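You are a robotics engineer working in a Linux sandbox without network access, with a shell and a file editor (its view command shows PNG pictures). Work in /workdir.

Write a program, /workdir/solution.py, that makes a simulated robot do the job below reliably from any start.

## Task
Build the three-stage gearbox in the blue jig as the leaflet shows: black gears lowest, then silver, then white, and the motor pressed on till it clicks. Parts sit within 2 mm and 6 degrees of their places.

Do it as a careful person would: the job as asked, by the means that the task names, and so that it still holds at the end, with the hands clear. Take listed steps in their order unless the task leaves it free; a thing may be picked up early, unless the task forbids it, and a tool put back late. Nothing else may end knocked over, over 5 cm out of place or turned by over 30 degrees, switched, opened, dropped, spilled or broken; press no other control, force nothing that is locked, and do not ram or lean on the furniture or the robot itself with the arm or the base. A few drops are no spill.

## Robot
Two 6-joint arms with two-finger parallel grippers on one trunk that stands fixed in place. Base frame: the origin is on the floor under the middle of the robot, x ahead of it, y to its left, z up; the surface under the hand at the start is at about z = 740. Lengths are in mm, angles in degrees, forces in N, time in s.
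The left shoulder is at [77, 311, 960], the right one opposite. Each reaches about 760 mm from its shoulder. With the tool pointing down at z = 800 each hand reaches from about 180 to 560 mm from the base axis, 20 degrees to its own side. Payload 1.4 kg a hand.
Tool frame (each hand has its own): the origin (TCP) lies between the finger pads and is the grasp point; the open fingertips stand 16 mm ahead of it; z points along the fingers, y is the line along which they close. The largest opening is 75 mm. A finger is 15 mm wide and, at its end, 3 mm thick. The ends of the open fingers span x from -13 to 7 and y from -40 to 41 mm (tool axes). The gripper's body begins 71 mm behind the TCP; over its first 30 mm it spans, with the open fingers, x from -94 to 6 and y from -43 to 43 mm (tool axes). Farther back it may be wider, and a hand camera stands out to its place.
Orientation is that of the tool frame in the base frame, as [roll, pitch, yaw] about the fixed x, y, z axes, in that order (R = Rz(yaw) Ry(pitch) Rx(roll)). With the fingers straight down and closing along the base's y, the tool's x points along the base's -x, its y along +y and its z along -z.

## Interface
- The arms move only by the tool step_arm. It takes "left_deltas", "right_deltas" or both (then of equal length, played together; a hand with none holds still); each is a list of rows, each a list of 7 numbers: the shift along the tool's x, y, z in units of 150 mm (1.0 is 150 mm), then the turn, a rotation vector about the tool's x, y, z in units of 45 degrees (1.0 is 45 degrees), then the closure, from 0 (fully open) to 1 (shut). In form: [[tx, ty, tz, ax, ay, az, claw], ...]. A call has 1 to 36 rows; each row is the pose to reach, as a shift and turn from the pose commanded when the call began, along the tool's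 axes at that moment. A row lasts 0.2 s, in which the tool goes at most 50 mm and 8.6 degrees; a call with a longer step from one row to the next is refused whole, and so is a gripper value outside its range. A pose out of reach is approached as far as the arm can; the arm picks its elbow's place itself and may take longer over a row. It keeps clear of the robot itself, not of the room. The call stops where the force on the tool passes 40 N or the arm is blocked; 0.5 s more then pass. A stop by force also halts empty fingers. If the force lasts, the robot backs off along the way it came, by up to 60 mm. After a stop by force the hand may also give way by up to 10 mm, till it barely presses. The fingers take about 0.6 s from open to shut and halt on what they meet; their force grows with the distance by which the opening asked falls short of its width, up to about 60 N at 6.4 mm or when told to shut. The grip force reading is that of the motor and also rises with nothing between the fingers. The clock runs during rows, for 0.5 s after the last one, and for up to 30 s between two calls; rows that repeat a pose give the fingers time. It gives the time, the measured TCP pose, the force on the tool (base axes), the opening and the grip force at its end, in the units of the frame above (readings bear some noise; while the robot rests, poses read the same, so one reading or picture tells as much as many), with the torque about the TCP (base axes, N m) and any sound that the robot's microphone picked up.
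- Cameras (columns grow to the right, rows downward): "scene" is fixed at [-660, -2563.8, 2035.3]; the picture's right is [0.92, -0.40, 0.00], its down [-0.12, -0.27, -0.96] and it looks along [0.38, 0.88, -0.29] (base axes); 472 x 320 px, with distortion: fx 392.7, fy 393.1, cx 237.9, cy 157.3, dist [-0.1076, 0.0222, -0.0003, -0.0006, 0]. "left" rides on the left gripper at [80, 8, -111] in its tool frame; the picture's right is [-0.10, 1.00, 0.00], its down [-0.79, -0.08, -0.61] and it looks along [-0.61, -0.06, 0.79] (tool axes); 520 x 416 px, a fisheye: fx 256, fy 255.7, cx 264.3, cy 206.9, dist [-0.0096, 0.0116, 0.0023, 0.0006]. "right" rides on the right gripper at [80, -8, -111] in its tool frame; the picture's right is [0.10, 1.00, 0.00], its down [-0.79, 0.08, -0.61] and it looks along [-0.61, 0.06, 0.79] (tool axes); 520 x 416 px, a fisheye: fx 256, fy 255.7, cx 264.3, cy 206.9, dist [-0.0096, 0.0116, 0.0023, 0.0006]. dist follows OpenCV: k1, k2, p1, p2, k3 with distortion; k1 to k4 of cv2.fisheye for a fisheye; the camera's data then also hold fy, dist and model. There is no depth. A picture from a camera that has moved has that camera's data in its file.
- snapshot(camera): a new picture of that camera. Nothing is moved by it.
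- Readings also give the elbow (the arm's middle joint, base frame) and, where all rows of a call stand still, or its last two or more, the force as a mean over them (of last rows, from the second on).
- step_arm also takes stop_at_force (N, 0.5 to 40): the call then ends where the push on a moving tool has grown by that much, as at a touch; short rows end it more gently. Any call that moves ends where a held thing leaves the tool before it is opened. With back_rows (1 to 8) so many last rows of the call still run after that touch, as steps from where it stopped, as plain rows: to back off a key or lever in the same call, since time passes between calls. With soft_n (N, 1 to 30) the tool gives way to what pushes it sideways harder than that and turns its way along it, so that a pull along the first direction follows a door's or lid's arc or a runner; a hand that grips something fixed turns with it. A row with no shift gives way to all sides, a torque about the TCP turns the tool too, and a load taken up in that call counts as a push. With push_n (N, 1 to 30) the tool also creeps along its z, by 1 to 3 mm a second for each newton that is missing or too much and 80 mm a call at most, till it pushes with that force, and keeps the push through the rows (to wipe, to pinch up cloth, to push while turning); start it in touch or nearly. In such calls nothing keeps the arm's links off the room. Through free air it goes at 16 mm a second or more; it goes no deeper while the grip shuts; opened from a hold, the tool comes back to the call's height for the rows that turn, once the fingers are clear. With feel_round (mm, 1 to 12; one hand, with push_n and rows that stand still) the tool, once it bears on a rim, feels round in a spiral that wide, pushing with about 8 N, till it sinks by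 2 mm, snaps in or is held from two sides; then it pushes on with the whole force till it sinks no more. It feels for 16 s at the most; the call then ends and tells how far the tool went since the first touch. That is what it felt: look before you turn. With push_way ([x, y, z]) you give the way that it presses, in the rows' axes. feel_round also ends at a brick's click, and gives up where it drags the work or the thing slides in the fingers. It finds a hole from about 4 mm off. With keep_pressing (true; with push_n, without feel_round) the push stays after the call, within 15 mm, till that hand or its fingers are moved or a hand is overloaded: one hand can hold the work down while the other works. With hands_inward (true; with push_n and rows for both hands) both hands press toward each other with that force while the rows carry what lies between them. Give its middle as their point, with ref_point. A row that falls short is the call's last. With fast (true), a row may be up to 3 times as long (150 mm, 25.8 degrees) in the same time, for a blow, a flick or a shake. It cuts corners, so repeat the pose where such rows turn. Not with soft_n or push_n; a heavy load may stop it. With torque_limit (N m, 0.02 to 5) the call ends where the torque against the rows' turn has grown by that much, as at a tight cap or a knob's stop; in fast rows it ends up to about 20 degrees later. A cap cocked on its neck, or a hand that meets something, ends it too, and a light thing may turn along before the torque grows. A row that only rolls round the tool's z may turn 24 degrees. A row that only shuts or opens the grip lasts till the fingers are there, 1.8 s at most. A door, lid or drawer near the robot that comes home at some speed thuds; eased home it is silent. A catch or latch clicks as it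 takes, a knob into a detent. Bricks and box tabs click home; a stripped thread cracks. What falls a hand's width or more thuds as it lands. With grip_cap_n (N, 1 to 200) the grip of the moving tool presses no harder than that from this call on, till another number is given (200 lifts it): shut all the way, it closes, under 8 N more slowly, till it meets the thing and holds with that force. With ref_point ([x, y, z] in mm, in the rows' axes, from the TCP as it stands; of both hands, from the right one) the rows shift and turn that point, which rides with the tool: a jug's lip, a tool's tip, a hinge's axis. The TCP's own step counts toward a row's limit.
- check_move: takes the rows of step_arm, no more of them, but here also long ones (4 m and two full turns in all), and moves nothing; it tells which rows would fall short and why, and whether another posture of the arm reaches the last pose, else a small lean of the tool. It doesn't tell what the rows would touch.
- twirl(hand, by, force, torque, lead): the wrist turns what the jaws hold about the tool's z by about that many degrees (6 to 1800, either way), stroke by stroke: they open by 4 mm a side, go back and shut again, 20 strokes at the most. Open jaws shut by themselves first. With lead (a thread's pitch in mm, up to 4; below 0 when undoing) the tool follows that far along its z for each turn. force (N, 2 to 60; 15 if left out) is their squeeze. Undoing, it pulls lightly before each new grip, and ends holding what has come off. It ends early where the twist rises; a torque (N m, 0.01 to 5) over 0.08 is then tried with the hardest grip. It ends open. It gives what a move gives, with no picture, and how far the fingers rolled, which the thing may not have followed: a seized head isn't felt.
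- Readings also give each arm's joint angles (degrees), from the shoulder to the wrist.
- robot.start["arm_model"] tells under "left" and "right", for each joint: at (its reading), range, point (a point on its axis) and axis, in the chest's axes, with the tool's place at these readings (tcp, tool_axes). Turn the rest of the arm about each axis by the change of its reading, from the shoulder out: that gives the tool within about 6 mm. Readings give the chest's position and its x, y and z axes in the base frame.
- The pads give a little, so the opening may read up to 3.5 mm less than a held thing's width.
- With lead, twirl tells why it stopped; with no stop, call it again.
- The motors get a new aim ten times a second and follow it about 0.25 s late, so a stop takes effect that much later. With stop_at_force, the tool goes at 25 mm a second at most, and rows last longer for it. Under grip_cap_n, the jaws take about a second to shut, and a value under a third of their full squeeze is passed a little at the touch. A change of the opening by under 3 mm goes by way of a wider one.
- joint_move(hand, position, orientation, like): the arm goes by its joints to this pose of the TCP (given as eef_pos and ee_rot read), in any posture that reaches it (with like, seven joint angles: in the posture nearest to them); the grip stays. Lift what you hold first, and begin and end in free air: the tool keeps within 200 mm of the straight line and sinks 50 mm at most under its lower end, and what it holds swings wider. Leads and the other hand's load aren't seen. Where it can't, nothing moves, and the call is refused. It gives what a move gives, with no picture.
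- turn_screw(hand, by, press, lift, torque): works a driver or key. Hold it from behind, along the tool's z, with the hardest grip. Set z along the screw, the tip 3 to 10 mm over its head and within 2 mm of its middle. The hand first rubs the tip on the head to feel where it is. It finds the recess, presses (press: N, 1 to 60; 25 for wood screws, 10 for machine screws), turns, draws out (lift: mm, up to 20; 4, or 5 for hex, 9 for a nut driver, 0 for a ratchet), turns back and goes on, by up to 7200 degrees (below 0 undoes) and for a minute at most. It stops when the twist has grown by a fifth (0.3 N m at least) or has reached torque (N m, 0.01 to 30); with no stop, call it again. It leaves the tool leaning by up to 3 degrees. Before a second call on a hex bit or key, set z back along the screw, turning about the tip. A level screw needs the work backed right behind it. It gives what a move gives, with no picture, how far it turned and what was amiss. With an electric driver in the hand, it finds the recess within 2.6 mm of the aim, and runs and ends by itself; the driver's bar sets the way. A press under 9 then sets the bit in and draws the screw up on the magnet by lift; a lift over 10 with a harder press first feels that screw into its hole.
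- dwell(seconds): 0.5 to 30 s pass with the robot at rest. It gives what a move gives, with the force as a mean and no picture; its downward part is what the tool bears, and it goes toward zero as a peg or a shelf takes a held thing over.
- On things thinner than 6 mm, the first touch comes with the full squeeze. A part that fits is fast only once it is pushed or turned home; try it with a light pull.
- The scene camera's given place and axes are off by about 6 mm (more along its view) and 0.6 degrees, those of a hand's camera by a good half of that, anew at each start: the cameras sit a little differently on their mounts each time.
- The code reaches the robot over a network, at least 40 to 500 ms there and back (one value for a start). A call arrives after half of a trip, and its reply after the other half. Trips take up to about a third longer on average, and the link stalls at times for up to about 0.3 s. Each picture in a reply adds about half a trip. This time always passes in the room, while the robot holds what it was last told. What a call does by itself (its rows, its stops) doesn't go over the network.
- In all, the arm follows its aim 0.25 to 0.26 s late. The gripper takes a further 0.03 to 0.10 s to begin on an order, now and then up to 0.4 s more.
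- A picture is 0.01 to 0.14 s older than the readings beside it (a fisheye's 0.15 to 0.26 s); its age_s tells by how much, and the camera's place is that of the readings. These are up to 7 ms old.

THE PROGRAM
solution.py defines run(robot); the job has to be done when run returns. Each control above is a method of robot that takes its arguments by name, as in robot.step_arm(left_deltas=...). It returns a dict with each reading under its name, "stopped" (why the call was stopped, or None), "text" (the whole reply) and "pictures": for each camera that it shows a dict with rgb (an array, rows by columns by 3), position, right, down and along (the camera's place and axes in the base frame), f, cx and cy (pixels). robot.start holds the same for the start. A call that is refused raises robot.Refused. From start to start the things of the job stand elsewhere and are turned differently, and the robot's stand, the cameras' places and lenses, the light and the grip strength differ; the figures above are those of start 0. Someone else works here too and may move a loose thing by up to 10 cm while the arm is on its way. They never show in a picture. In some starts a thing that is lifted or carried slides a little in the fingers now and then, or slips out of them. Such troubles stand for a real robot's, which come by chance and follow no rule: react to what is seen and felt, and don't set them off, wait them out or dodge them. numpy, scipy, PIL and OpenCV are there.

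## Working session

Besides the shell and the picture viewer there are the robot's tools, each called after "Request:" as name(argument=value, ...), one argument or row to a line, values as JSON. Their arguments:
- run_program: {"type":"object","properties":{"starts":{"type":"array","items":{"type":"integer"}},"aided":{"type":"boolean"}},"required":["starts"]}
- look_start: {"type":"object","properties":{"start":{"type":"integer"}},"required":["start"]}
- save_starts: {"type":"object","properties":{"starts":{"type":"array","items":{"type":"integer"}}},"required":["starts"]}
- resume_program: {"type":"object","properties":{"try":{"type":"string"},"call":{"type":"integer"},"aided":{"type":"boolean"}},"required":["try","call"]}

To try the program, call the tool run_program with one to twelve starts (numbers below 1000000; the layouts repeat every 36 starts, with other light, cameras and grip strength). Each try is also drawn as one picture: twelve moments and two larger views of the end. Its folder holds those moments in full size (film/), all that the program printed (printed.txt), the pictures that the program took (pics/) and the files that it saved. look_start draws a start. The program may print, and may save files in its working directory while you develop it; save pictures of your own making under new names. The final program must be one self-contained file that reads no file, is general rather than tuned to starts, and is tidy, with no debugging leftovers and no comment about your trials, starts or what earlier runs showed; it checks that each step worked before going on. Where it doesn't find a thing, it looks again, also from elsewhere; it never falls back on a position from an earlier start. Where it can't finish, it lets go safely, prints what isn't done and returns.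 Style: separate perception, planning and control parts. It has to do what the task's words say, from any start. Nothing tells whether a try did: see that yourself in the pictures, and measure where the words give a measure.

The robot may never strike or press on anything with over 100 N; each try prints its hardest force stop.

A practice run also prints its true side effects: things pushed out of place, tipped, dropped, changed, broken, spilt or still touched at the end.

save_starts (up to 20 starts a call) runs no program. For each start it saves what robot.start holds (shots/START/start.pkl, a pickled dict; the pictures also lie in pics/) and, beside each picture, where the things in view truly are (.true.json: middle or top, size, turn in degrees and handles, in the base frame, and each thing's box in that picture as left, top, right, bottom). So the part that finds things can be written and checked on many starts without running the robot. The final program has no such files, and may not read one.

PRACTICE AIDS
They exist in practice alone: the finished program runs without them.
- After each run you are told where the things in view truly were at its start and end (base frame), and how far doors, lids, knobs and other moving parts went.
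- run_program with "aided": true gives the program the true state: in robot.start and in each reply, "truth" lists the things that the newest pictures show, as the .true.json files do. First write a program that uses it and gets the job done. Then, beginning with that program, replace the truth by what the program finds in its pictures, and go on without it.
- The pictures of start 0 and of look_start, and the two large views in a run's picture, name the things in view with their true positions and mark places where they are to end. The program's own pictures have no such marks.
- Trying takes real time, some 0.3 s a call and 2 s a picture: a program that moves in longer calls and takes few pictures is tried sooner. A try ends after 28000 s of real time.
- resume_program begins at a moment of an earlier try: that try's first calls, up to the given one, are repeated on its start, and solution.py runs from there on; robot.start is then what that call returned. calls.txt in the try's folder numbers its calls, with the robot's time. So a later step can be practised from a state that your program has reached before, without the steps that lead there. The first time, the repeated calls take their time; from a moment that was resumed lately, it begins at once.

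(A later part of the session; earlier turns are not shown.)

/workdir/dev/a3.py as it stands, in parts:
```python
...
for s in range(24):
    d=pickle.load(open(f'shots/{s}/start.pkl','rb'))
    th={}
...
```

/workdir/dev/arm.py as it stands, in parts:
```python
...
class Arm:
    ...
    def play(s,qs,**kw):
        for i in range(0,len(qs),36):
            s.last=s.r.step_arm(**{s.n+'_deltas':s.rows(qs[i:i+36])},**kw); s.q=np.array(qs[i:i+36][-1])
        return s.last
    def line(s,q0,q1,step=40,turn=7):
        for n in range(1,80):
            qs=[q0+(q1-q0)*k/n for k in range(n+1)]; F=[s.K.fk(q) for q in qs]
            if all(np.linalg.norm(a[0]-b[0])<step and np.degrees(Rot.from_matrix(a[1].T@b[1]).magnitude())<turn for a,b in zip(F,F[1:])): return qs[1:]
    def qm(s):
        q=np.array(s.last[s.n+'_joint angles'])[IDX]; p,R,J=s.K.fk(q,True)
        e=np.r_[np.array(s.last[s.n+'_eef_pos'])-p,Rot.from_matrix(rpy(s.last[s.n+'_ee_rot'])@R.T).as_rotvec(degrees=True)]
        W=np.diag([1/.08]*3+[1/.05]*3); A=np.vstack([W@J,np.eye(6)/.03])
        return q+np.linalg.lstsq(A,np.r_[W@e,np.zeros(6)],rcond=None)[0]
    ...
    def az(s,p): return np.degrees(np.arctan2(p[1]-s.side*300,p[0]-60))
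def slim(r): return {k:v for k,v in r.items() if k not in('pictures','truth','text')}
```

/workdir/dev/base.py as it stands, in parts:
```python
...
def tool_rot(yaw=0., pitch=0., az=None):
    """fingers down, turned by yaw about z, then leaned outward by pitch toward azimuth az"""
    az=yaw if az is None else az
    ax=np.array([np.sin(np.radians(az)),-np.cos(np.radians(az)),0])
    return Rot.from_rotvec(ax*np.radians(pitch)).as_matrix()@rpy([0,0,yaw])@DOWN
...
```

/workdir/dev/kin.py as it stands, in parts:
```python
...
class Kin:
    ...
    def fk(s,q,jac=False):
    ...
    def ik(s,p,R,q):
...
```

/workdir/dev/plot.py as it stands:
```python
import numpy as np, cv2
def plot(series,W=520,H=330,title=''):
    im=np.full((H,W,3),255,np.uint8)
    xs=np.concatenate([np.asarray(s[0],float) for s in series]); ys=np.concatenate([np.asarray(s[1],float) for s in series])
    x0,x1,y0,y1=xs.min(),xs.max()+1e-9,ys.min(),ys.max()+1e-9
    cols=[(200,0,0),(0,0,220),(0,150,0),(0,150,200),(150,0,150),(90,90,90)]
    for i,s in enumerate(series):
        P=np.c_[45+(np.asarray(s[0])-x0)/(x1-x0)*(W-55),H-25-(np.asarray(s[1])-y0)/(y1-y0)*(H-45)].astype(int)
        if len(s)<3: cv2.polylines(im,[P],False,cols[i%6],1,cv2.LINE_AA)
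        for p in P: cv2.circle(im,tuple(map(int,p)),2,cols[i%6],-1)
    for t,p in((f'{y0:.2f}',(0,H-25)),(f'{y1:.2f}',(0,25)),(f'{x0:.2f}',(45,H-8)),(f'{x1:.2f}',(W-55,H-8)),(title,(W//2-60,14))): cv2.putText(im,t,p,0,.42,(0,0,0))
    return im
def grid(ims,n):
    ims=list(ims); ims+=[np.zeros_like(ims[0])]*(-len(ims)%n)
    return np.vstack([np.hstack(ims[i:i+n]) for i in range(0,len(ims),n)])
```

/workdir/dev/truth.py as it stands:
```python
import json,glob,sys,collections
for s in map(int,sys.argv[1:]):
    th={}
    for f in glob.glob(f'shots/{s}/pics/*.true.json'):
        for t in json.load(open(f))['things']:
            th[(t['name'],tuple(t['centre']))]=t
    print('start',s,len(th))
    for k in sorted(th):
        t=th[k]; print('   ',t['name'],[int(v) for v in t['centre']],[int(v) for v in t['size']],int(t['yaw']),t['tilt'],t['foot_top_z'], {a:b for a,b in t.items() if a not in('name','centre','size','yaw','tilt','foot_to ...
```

```bash
cd /workdir; cat >> dev/arm.py <<'E'
DZ=np.array([.35,1.2,-.8,-.65,.65,.65])
def settle(a,q):
    return [q+DZ*am*(-1)**i for i,am in enumerate(np.linspace(1.6,.8,5)) for _ in range(2)]+[q]
def moveto(a,p,R,fine=True):
    q,e=a.K.ik(np.array(p,float),R,a.q)
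    if e>.01 or q[2]<22: return None
    a.play(a.line(a.q,q)+(settle(a,q) if fine else [q]))
    return q
def viewpose(a,T,yaw,pitch,ang,d):
    """camera d from T, seen ang degrees off the tool's z (toward the fingers)"""
    R=tool_rot(yaw,pitch); ray=R@np.array([-np.sin(np.radians(ang)),0,np.cos(np.radians(ang))])
    return np.array(T)-d*ray-R@np.array([80,8*a.side,-111.]),R
E
cat > dev/e4.py <<'E'
def run(robot):
    log=[]
    A=Arm(robot,'right'); B=Arm(robot,'left')
    truth=robot.start['truth']; truth=truth['things'] if isinstance(truth,dict) else truth
    def snap(a,tag):
        r=robot.snapshot(camera=a.n); log.append((tag,a.n,r['pictures'][a.n],a.qm(),a.q.copy(),slim(a.last),r.get('truth')))
    def get(nm): return [np.array(t['centre']) for t in truth if t['name']==nm]
    def up(a,z=930):
        p,R=a.K.fk(a.q)
        if p[2]<z:
            for k in (0,10,20,40,60):
                d=np.array([p[0]-60,p[1]-a.side*300,0]); d/=np.linalg.norm(d)
                if moveto(a,p*[1,1,0]+[0,0,z]-k*d,R,False) is not None: return
    def orbit(a,T,tag,zmin,views):
        for dy,pitch,ang in views:
            for d in range(90,330,10):
                p,R=viewpose(a,T,a.az(T)+dy,pitch,ang,d)
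                if p[2]>=zmin and (p+R@[80,0,-111])[2]>zmin+30: break
            q,e=a.K.ik(p,R,a.q)
            if e>.01 or q[2]<22: continue
            p0,R0=a.K.fk(a.q)
            if np.linalg.norm(p0-p)>60 and p0[2]<860: up(a,880)
            moveto(a,p,R); snap(a,tag)
        up(a)
    mode=int(abs(robot.start['left_eef_pos'][1])); print(mode)
    V=[(0,0,8),(0,15,10),(50,20,12),(-50,20,12),(0,40,20),(60,45,22),(-60,45,22)]
    if mode==457:
        moveto(B,[250,450,1000],tool_rot(0,0),False)
        orbit(A,get('black ring gear')[0],'black ring',795,V[:5])
        orbit(A,get('silver ring gear')[0],'silver ring',790,V)
        orbit(A,np.array([493,-419,744]),'bearing',785,V)
        orbit(A,np.array([505,-510,750]),'white ring',790,V[1:5])
        orbit(A,np.array([342,-220,745]),'planet',780,V[:6:2])
        orbit(A,np.array([480,10,780]),'jig',850,V)
    elif mode==13:
        moveto(B,[300,200,1000],tool_rot(0,0),False)
        for cl in (0,1):
          A.claw=cl
          for yaw,pt in((0,0),(90,0)):
            moveto(A,[330,-170,880],tool_rot(yaw,pt))
            for z in (900,980):
                print(moveto(B,[330,60,z],tool_rot(-90,60))); snap(B,'gripper'); log.append(('other','right',None,A.qm(),A.q.copy(),slim(A.last),None))
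            snap(A,'own')
        A.claw=0
        moveto(B,[300,250,1000],tool_rot(0,0),False)
        orbit(A,get('output spindle')[0],'spindle',835,V)
        moveto(A,[250,-450,1000],tool_rot(0,0),False)
        orbit(B,np.array([343,55,758]),'carrier',870,V[:3])
    else:
        moveto(A,[250,-450,1000],tool_rot(0,0),False)
        for nm,z in(('gear cover',815),('planet carrier',800),('output spindle',835)):
            for T in get(nm): orbit(B,T,nm,z,V)
    pickle.dump((log,slim(robot.start)),open('log.pkl','wb'))
E
cat dev/base.py dev/kin.py dev/arm.py dev/e4.py > solution.py; python3 dev/truth.py 22 20 9 | grep -v planet.gear
```

```text
start 22 16
    ball bearing [559, -366, 744] [26, 26, 8] -118 0 [740.0, 748.0] 
    black ring gear [385, -99, 752] [81, 58, 23] -88 0 [740.0, 763.0] 
    gear cover [336, 60, 759] [81, 58, 39] -67 0 [740.0, 779.0] 
    output spindle [484, 271, 776] [43, 43, 60] -154 0 [746.0, 806.0] 
    planet carrier [365, 325, 753] [43, 43, 24] -67 31 [728.0, 778.0] 
    planet carrier [598, 51, 752] [43, 43, 24] -156 0 [740.0, 763.0] 
    silver ring gear [386, -348, 750] [81, 58, 20] 56 0 [740.0, 760.0] 
start 20 16
    ball bearing [545, -448, 744] [26, 26, 8] 129 0 [740.0, 748.0] 
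    black ring gear [337, -82, 752] [81, 58, 23] -83 0 [740.0, 763.0] 
    gear cover [530, 69, 759] [81, 58, 39] -1 0 [740.0, 779.0] 
    output spindle [551, 171, 770] [43, 43, 60] -16 0 [740.0, 800.0] 
    planet carrier [301, 458, 752] [43, 43, 24] -165 0 [740.0, 763.0] 
    planet carrier [360, 15, 752] [43, 43, 24] -91 2 [739.0, 765.0] 
    silver ring gear [236, -86, 750] [81, 58, 20] -67 0 [740.0, 760.0] 
start 9 16
    ball bearing [537, -434, 744] [26, 26, 8] 60 0 [740.0, 748.0] 
    black ring gear [329, -496, 752] [81, 58, 23] 24 0 [740.0, 763.0] 
    gear cover [315, 226, 759] [81, 58, 39] 55 0 [740.0, 779.0] 
    output spindle [339, 37, 770] [43, 43, 60] -29 0 [740.0, 800.0] 
    planet carrier [297, 117, 752] [43, 43, 24] -61 0 [740.0, 763.0] 
    planet carrier [564, 26, 752] [43, 43, 24] 162 0 [740.0, 763.0] 
    silver ring gear [472, -561, 750] [81, 58, 20] -16 0 [740.0, 760.0] 
    white ring gear [357, -357, 750] [81, 58, 21] 87 0 [740.0, 761.0] 
```

```bash
cd /workdir; python3 - <<'E'
import pickle
for s in (9,20,22): print(s,pickle.load(open(f'shots/{s}/start.pkl','rb'))['left_eef_pos'])
s=open('dev/e4.py').read()
i=s.index("        for nm,z in(('gear cover'"); j=s.index("    pickle.dump")
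s=s[:i]+'''        c=get('gear cover')[0]
        if c[0]==315:
            orbit(B,c,'cover',810,V)
        elif c[0]==530:
            orbit(B,np.array([301,458,752]),'carrier',790,V)
            orbit(B,np.array([285,110,778]),'motor',850,V)
        else:
            orbit(B,np.array([365,325,753]),'tipped',830,V[:4])
'''+s[j:]
open('dev/e4.py','w').write(s)
E
cat dev/base.py dev/kin.py dev/arm.py dev/e4.py > solution.py
```

```text
9 [268.0, 37.9, 977.5]
20 [298.5, 144.8, 975.7]
22 [291.3, 165.2, 975.3]
```

Request:
run_program(
  starts=[0,1,9,20],
  aided=true,
)

```text
start 0: the program ran to its end; ended at 172 s after 74 calls; force stops 0; side effects: none; picture: runs/009_start0/film.png
truly, at the start (base frame, mm): gear cover middle [681.0, 350.0, 759.0], turned 10.0 degrees; ball bearing middle [493.0, -419.0, 744.0], turned 112.0 degrees; output spindle middle [394.0, 206.0, 776.0], turned 76.0 degrees; black planet gear middle [488.0, 138.0, 751.0], turned 33.0 degrees; black planet gear middle [643.0, -184.0, 745.0], turned -140.0 degrees; black planet gear middle [518.0, -230.0, 749.0], turned -10.0 degrees; black ring gear middle [332.0, -68.0, 752.0], turned 169.0 degrees; planet carrier middle [469.0, 322.0, 758.0], turned 57.0 degrees; silver planet gear middle [627.0, -2.0, 745.0], turned 75.0 degrees; silver planet gear middle [314.0, -152.0, 745.0], turned -64.0 degrees; silver planet gear middle [394.0, -184.0, 745.0], turned 106.0 degrees; silver ring gear middle [349.0, -376.0, 750.0], turned -75.0 degrees; planet carrier middle [569.0, 277.0, 758.0], turned -47.0 degrees; white planet gear middle [460.0, 93.0, 745.0], turned -136.0 degrees; white planet gear middle [519.0, -353.0, 745.0], turned -23.0 degrees; white planet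 gear middle [342.0, -220.0, 745.0], turned 42.0 degrees
truly, at the end (base frame, mm): gear cover middle [681.0, 350.0, 759.0], turned 10.0 degrees; ball bearing middle [493.0, -419.0, 744.0], turned 112.0 degrees; output spindle middle [394.0, 206.0, 776.0], turned 76.0 degrees; black planet gear middle [488.0, 138.0, 751.0], turned 33.0 degrees; black planet gear middle [643.0, -184.0, 745.0], turned -140.0 degrees; black planet gear middle [518.0, -230.0, 749.0], turned -10.0 degrees; black ring gear middle [332.0, -68.0, 752.0], turned 169.0 degrees; planet carrier middle [469.0, 322.0, 758.0], turned 57.0 degrees; silver planet gear middle [627.0, -2.0, 745.0], turned 75.0 degrees; silver planet gear middle [314.0, -152.0, 745.0], turned -64.0 degrees; silver planet gear middle [394.0, -184.0, 745.0], turned 106.0 degrees; silver ring gear middle [349.0, -376.0, 750.0], turned -75.0 degrees; planet carrier middle [569.0, 277.0, 758.0], turned -47.0 degrees; white planet gear middle [460.0, 93.0, 745.0], turned -136.0 degrees; white planet gear middle [519.0, -353.0, 745.0], turned -23.0 degrees; white planet gear middle [342.0, -220.0, 745.0], turned 42.0 degrees
457

start 1: the program ran to its end; ended at 125 s after 53 calls; force stops 0; side effects: none; picture: runs/009_start1/film.png
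truly, at the start (base frame, mm): gear cover middle [627.0, 133.0, 759.0], turned -158.0 degrees; ball bearing middle [523.0, -516.0, 744.0], turned 47.0 degrees; output spindle middle [366.0, -279.0, 770.0], turned -82.0 degrees; black planet gear middle [616.0, -576.0, 745.0], turned 17.0 degrees; black planet gear middle [323.0, -488.0, 745.0], turned -7.0 degrees; black planet gear middle [326.0, -106.0, 745.0], turned -70.0 degrees; black ring gear middle [525.0, -60.0, 752.0], turned -37.0 degrees; planet carrier middle [445.0, 52.0, 758.0], turned 68.0 degrees; silver planet gear middle [367.0, -377.0, 745.0], turned -117.0 degrees; silver planet gear middle [284.0, -633.0, 745.0], turned -141.0 degrees; silver planet gear middle [381.0, -598.0, 745.0], turned 176.0 degrees; silver ring gear middle [277.0, -337.0, 750.0], turned -33.0 degrees; planet carrier middle [343.0, 55.0, 758.0], turned -60.0 degrees; white planet gear middle [305.0, -212.0, 745.0], turned 161.0 degrees; white planet gear middle [268.0, -108.0, 745.0], turned -157.0 degrees; white planet gear middle [452.0, -502.0, 745.0], turned -58.0 degrees
truly, at the end (base frame, mm): gear cover middle [627.0, 133.0, 759.0], turned -158.0 degrees; ball bearing middle [523.0, -516.0, 744.0], turned 47.0 degrees; output spindle middle [366.0, -279.0, 770.0], turned -82.0 degrees; black planet gear middle [616.0, -576.0, 745.0], turned 17.0 degrees; black planet gear middle [323.0, -488.0, 745.0], turned -7.0 degrees; black planet gear middle [326.0, -106.0, 745.0], turned -70.0 degrees; black ring gear middle [525.0, -60.0, 752.0], turned -37.0 degrees; planet carrier middle [445.0, 52.0, 758.0], turned 68.0 degrees; silver planet gear middle [367.0, -377.0, 745.0], turned -117.0 degrees; silver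 planet gear middle [284.0, -633.0, 745.0], turned -141.0 degrees; silver planet gear middle [381.0, -598.0, 745.0], turned 176.0 degrees; silver ring gear middle [277.0, -337.0, 750.0], turned -33.0 degrees; planet carrier middle [343.0, 55.0, 758.0], turned -60.0 degrees; white planet gear middle [305.0, -212.0, 745.0], turned 161.0 degrees; white planet gear middle [268.0, -108.0, 745.0], turned -157.0 degrees; white planet gear middle [452.0, -502.0, 745.0], turned -58.0 degrees
13
[ 23.59   5.09 132.69   7.5   37.48 -48.86]
[ 23.59  -2.61 120.57  27.32  37.48 -48.86]
[ 23.59   5.09 132.69   7.5   37.48 -48.86]
[ 23.59  -2.61 120.57  27.32  37.48 -48.86]
[ 23.59   5.09 132.69   7.5   37.48 -48.86]
[ 23.59  -2.61 120.57  27.32  37.48 -48.86]
[ 23.59   5.09 132.69   7.5   37.48 -48.86]
[ 23.59  -2.61 120.57  27.32  37.48 -48.86]

start 9: the program ran to its end; ended at 30 s after 17 calls; force stops 0; side effects: none; picture: runs/009_start9/film.png
truly, at the start (base frame, mm): gear cover middle [315.0, 226.0, 759.0], turned 55.0 degrees; ball bearing middle [537.0, -434.0, 744.0], turned 60.0 degrees; output spindle middle [339.0, 37.0, 770.0], turned -29.0 degrees; black planet gear middle [471.0, -280.0, 749.0], turned 128.0 degrees; black planet gear middle [488.0, -386.0, 745.0], turned 115.0 degrees; black planet gear middle [635.0, -358.0, 745.0], turned 129.0 degrees; black ring gear middle [329.0, -496.0, 752.0], turned 24.0 degrees; planet carrier middle [564.0, 26.0, 752.0], turned 162.0 degrees; silver planet gear middle [427.0, -483.0, 745.0], turned -160.0 degrees; silver planet gear middle [587.0, -299.0, 749.0], turned -110.0 degrees; silver planet gear middle [317.0, -202.0, 745.0], turned -83.0 degrees; silver ring gear middle [472.0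, -561.0, 750.0], turned -16.0 degrees; planet carrier middle [297.0, 117.0, 752.0], turned -61.0 degrees; white planet gear middle [561.0, -386.0, 745.0], turned 69.0 degrees; white planet gear middle [615.0, -88.0, 745.0], turned 60.0 degrees; white ring gear middle [357.0, -357.0, 750.0], turned 87.0 degrees
truly, at the end (base frame, mm): gear cover middle [315.0, 226.0, 759.0], turned 55.0 degrees; ball bearing middle [537.0, -434.0, 744.0], turned 60.0 degrees; output spindle middle [339.0, 37.0, 770.0], turned -29.0 degrees; black planet gear middle [471.0, -280.0, 749.0], turned 128.0 degrees; black planet gear middle [488.0, -386.0, 745.0], turned 115.0 degrees; black planet gear middle [635.0, -358.0, 745.0], turned 129.0 degrees; black ring gear middle [329.0, -496.0, 752.0], turned 24.0 degrees; planet carrier middle [564.0, 26.0, 752.0], turned 162.0 degrees; silver planet gear middle [427.0, -483.0, 745.0], turned -160.0 degrees; silver planet gear middle [587.0, -299.0, 749.0], turned -110.0 degrees; silver planet gear middle [317.0, -202.0, 745.0], turned -83.0 degrees; silver ring gear middle [472.0, -561.0, 750.0], turned -16.0 degrees; planet carrier middle [297.0, 117.0, 752.0], turned -61.0 degrees; white planet gear middle [561.0, -386.0, 745.0], turned 69.0 degrees; white planet gear middle [615.0, -88.0, 745.0], turned 60.0 degrees; white planet gear middle [538.0, -82.0, 745.0], turned 150.0 degrees
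37

start 20: the program ran to its end; ended at 81 s after 35 calls; force stops 0; side effects: none; picture: runs/009_start20/film.png
truly, at the start (base frame, mm): gear cover middle [530.0, 69.0, 759.0], turned -1.0 degrees; ball bearing middle [545.0, -448.0, 744.0], turned 129.0 degrees; output spindle middle [551.0, 171.0, 770.0], turned -16.0 degrees; black planet gear middle [633.0, -143.0, 745.0], turned 148.0 degrees; black planet gear middle [376.0, -259.0, 745.0], turned 1.0 degrees; black planet gear middle [646.0, -251.0, 745.0], turned -132.0 degrees; black ring gear middle [337.0, -82.0, 752.0], turned -83.0 degrees; planet carrier middle [360.0, 15.0, 752.0], turned -91.0 degrees; silver planet gear middle [447.0, -39.0, 745.0], turned 11.0 degrees; silver planet gear middle [431.0, -326.0, 745.0], turned -14.0 degrees; silver planet gear middle [575.0, -218.0, 745.0], turned -35.0 degrees; silver ring gear middle [236.0, -86.0, 750.0], turned -67.0 degrees; planet carrier middle [301.0, 458.0, 752.0], turned -165.0 degrees; white planet gear middle [253.0, -241.0, 745.0], turned 99.0 degrees; white planet gear middle [309.0, -7.0, 745.0], turned -164.0 degrees; white planet gear middle [418.0, -403.0, 745.0], turned 162.0 degrees
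truly, at the end (base frame, mm): gear cover middle [530.0, 69.0, 759.0], turned -1.0 degrees; ball bearing middle [545.0, -448.0, 744.0], turned 129.0 degrees; output spindle middle [551.0, 171.0, 770.0], turned -16.0 degrees; black planet gear middle [633.0, -143.0, 745.0], turned 148.0 degrees; black planet gear middle [376.0, -259.0, 745.0], turned 1.0 degrees; black planet gear middle [646.0, -251.0, 745.0], turned -132.0 degrees; black ring gear middle [337.0, -82.0, 752.0], turned -83.0 degrees; planet carrier middle [360.0, 15.0, 752.0], turned -91.0 degrees; silver planet gear middle [447.0, -39.0, 745.0], turned 11.0 degrees; silver planet gear middle [431.0, -326.0, 745.0], turned -14.0 degrees; silver ring gear middle [236.0, -86.0, 750.0], turned -67.0 degrees; planet carrier middle [301.0, 452.0, 753.0], turned -148.0 degrees; white planet gear middle [253.0, -241.0, 745.0], turned 99.0 degrees; white planet gear middle [309.0, -7.0, 745.0], turned -164.0 degrees; white planet gear middle [418.0, -403.0, 745.0], turned 162.0 degrees; white ring gear middle [318.0, -200.0, 750.0], turned -88.0 degrees
144
```

```bash
cd /workdir; cat > dev/sheet.py <<'E'
import sys,pickle; sys.path.insert(0,'dev')
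from plot import *
def sheet(run,tags,box=(150,0,380,210),sc=2.2,n=4,out='view/a.png',gamma=1.):
    log,st=pickle.load(open(f'runs/{run}/log.pkl','rb')); ims=[]
    for i,l in enumerate(log):
        if l[0] in tags and l[2] is not None:
            im=l[2]['rgb'][box[1]:box[3],box[0]:box[2],::-1]
            im=(255*(im/255.)**gamma).astype(np.uint8)
            im=cv2.resize(im,None,fx=sc,fy=sc,interpolation=cv2.INTER_CUBIC); im=np.ascontiguousarray(im[::-1,::-1]); cv2.putText(im,str(i),(5,20),0,.7,(0,255,255),2); ims.append(im)
    cv2.imwrite(out,grid(ims,n))
E
python3 -c "
import sys; sys.path.insert(0,'dev')
from sheet import *
sheet('009_start1',['gripper','own'],(0,0,520,416),.95,4,gamma=.7)
sheet('009_start0',['jig','silver ring'],(165,0,385,220),2.2,4,'view/b.png')
"
```

```text
(no output)
```

View /workdir/view/a.png

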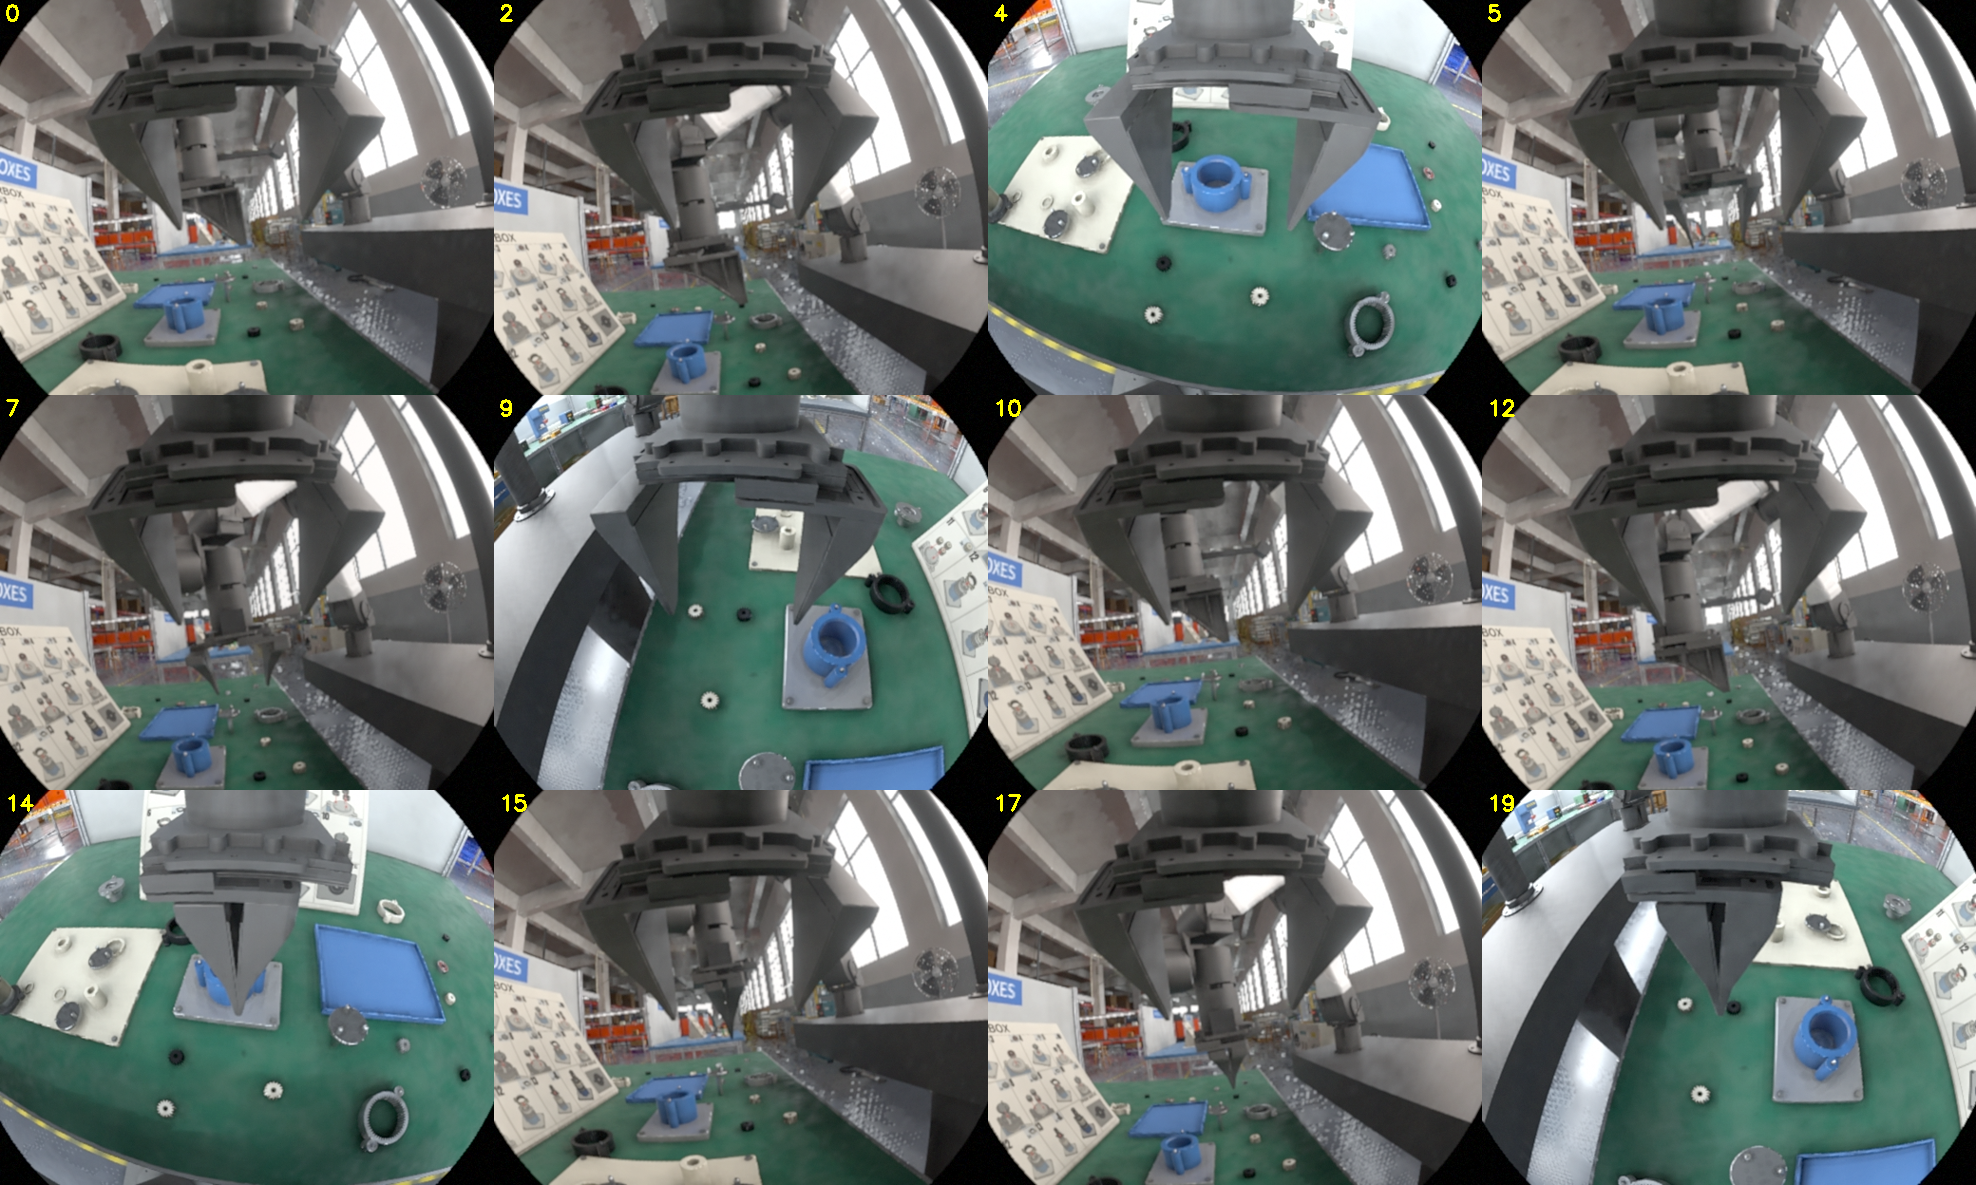

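View /workdir/view/b.png

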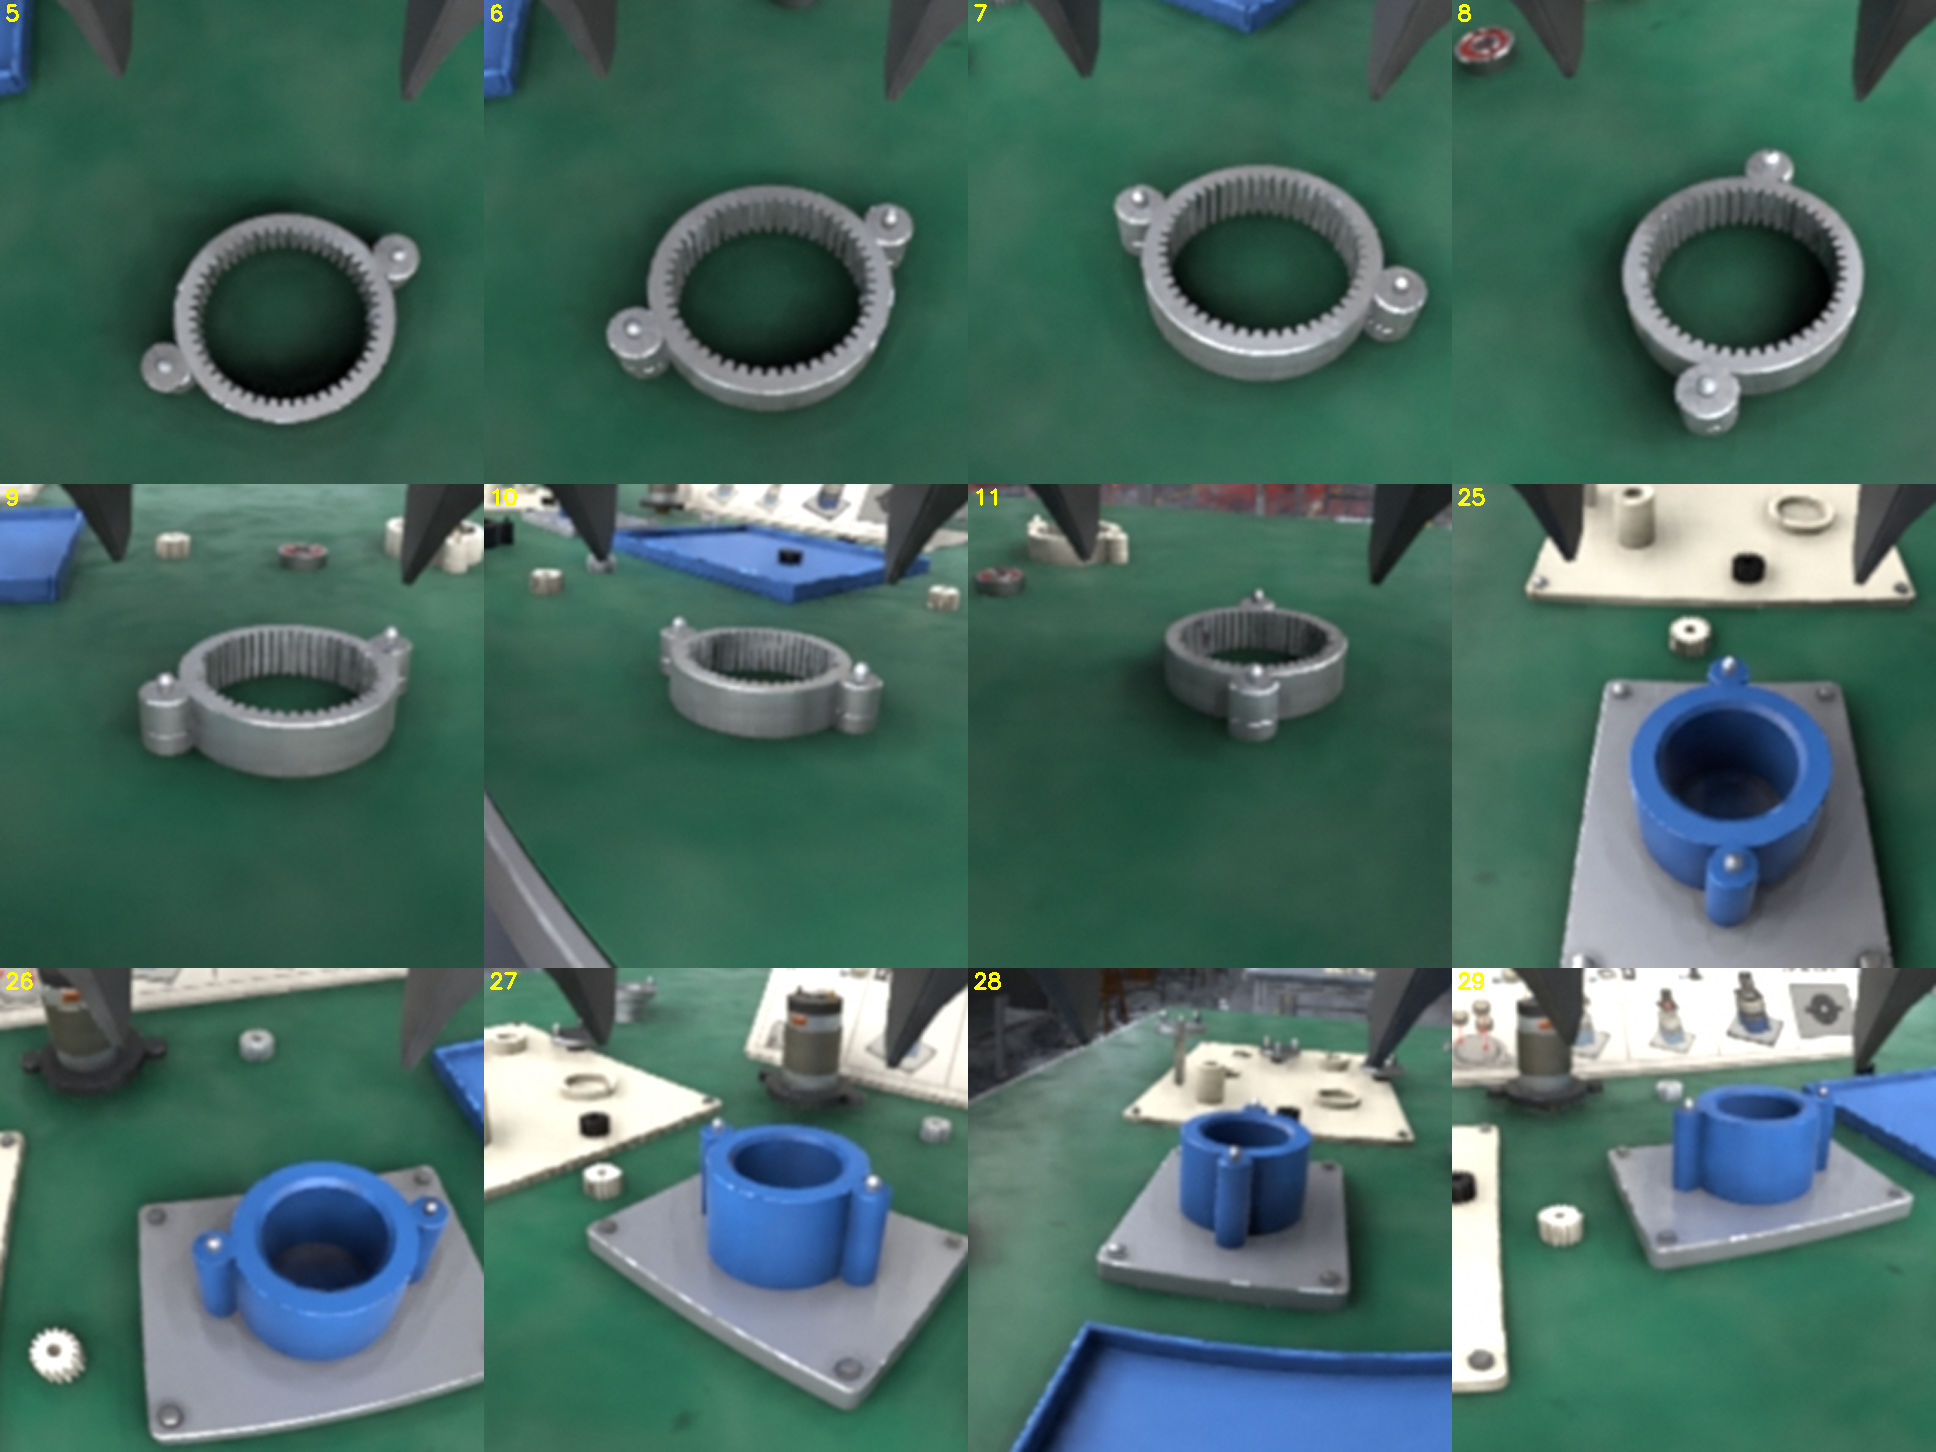

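```bash
cd /workdir; python3 -c "
import sys; sys.path.insert(0,'dev')
from sheet import *
b=(195,20,355,180)
sheet('009_start1',['spindle'],b,2.4,7,'view/a1.png',gamma=.8)
sheet('009_start9',['cover'],b,2.4,7,'view/a2.png',gamma=.8)
sheet('009_start20',['carrier'],b,2.4,7,'view/a3.png',gamma=.8)
sheet('009_start20',['motor'],b,2.4,7,'view/a4.png',gamma=.6)
ims=[cv2.imread(f'view/a{i}.png') for i in (1,2,3,4)]
t=[im[:,384*k:384*k+384] for im in ims for k in range(7) if im[:,384*k:384*k+384].max()>0]
cv2.imwrite('view/a.png',grid(t[:15],5)); cv2.imwrite('view/b.png',grid(t[15:],5))
"
```

```text
(no output)
```

View /workdir/view/a.png

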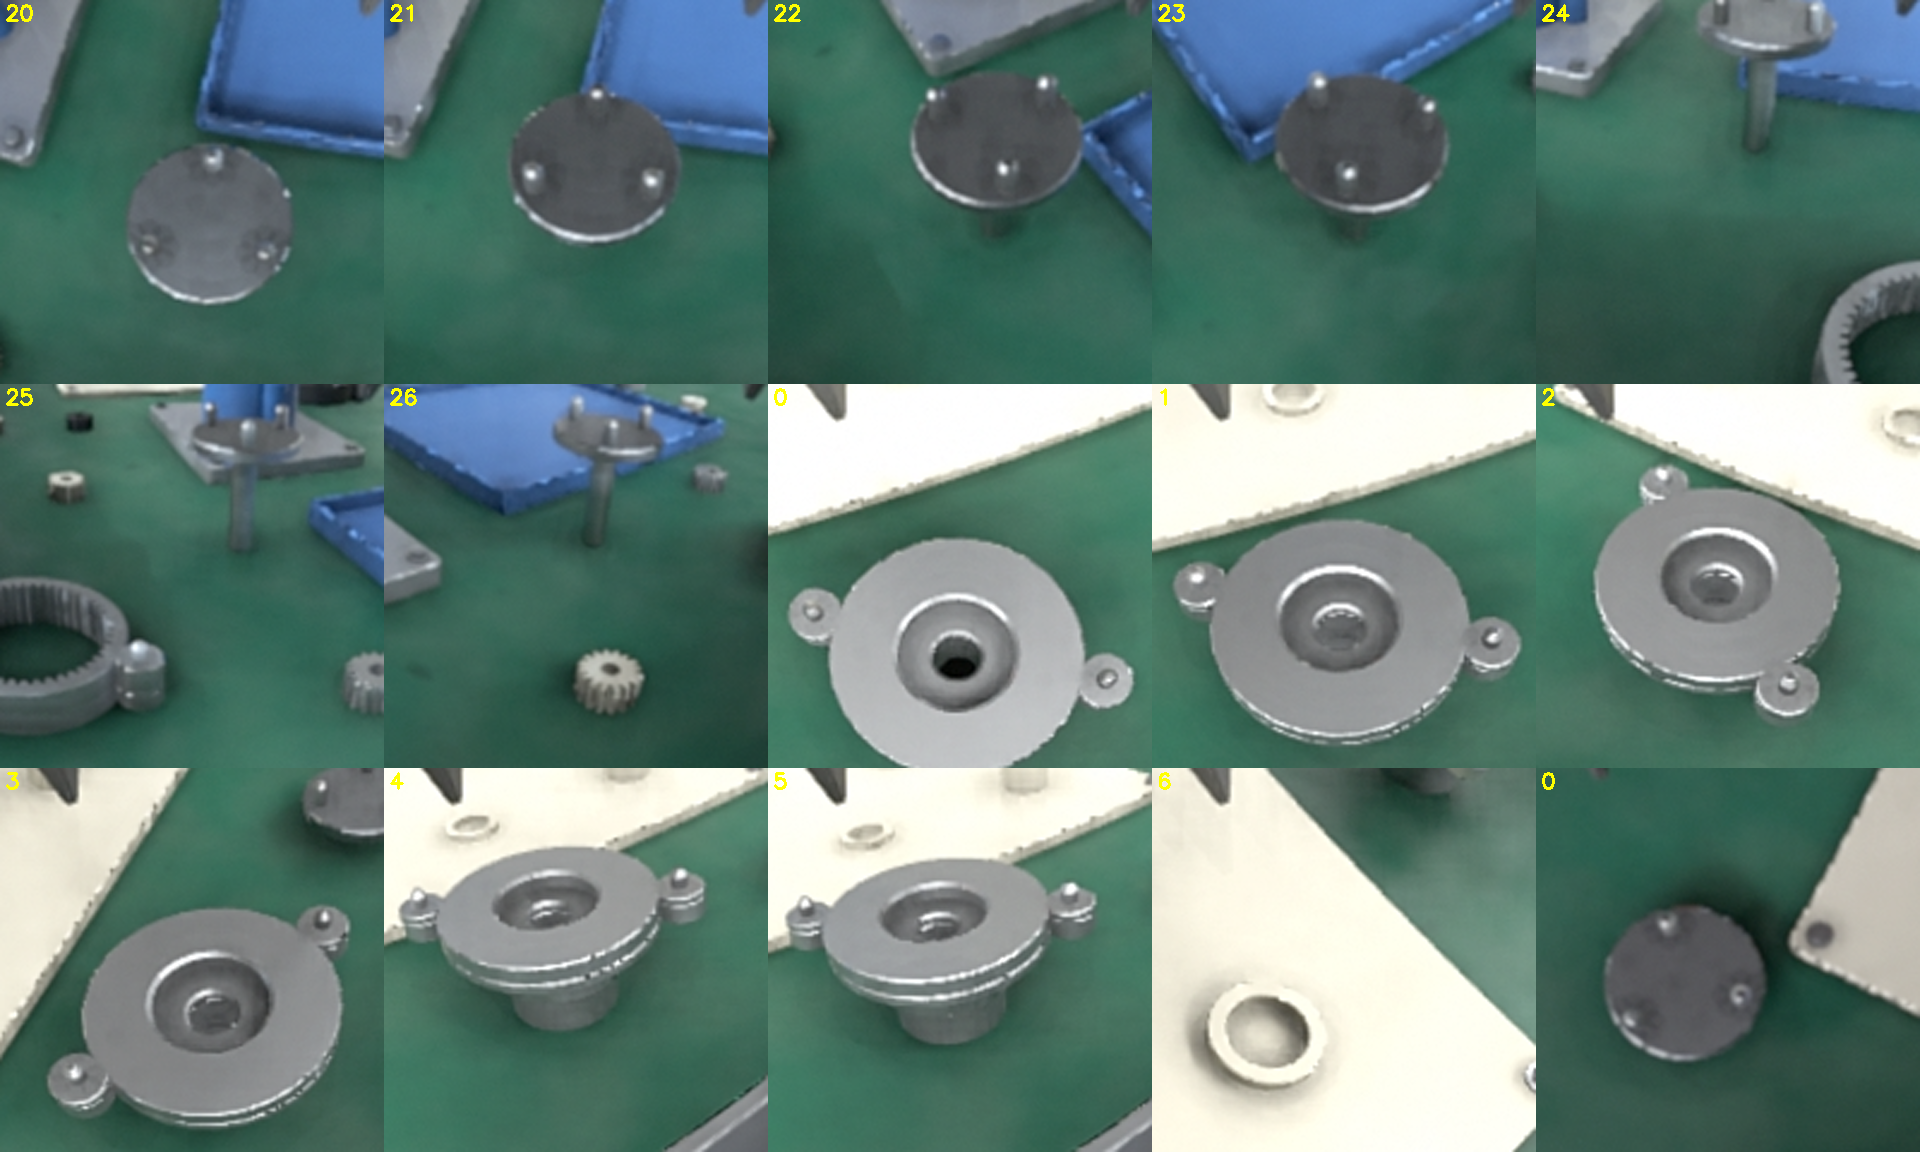

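View /workdir/view/b.png

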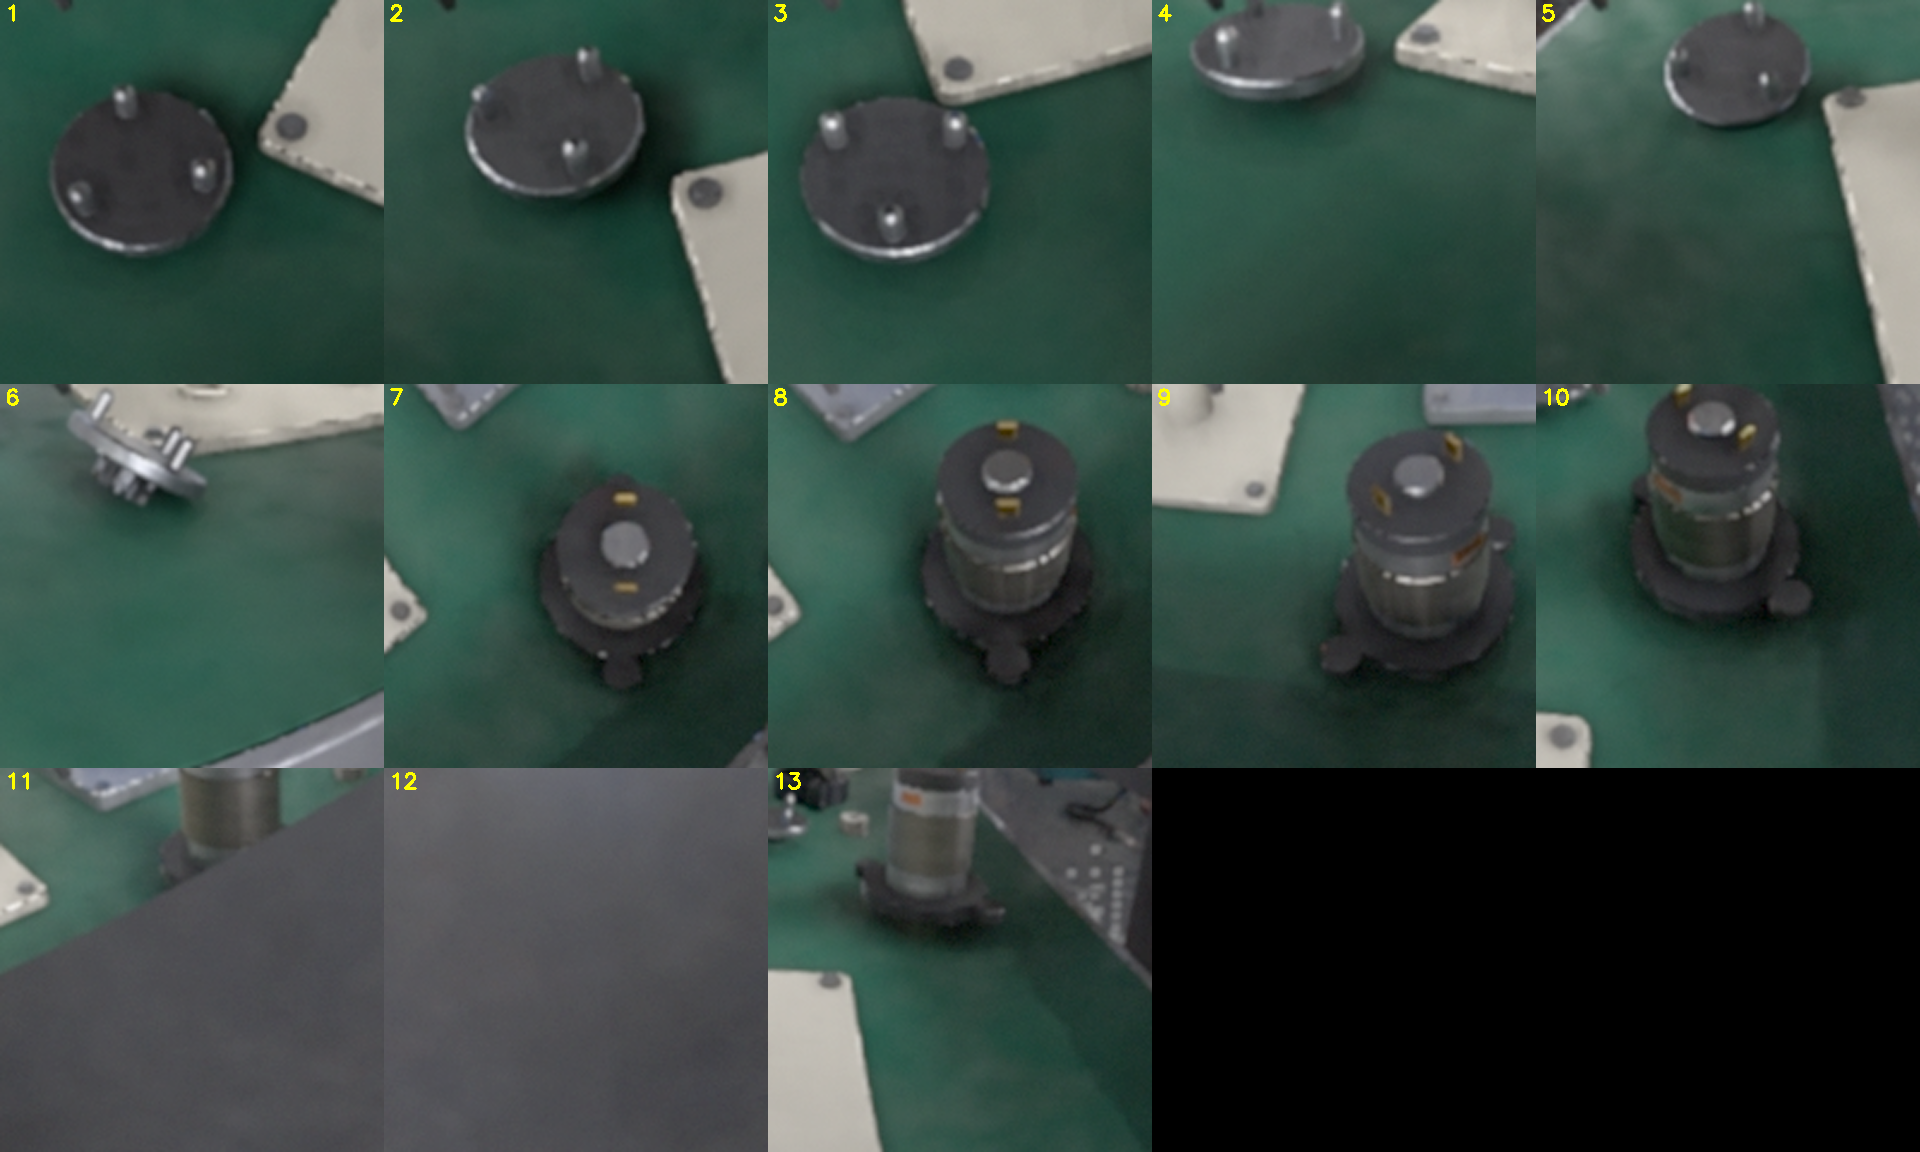

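```bash
cd /workdir
python3 -c "
import sys; sys.path.insert(0,'dev')
from sheet import *
log,st=pickle.load(open('runs/009_start1/log.pkl','rb'))
ims=[]
for i in (2,12,7,17):
    im=log[i][2]['rgb'][::-1,::-1,::-1][130:340,165:325]; im=(255*(im/255.)**.6).astype(np.uint8); ims.append(cv2.resize(im,None,fx=3,fy=3,interpolation=cv2.INTER_CUBIC))
top=np.hstack(ims)
log,st=pickle.load(open('runs/009_start0/log.pkl','rb')); ims=[]
print([(i,l[0]) for i,l in enumerate(log)])
for i in (12,14,15,16,22,23,24,1,2,4,18,20):
    im=log[i][2]['rgb'][::-1,::-1,::-1]
    im=im[416-180:416-20,520-355:520-195]; im=(255*(im/255.)**.7).astype(np.uint8); ims.append(cv2.resize(im,None,fx=2,fy=2,interpolation=cv2.INTER_CUBIC))
cv2.imwrite('view/a.png',np.vstack([top,grid(ims,6)]))
"
```

```text
[(0, 'black ring'), (1, 'black ring'), (2, 'black ring'), (3, 'black ring'), (4, 'black ring'), (5, 'silver ring'), (6, 'silver ring'), (7, 'silver ring'), (8, 'silver ring'), (9, 'silver ring'), (10, 'silver ring'), (11, 'silver ring'), (12, 'bearing'), (13, 'bearing'), (14, 'bearing'), (15, 'bearing'), (16, 'bearing'), (17, 'bearing'), (18, 'white ring'), (19, 'white ring'), (20, 'white ring'), (21, 'white ring'), (22, 'planet'), (23, 'planet'), (24, 'planet'), (25, 'jig'), (26, 'jig'), (27, 'jig'), (28, 'jig'), (29, 'jig')]
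```

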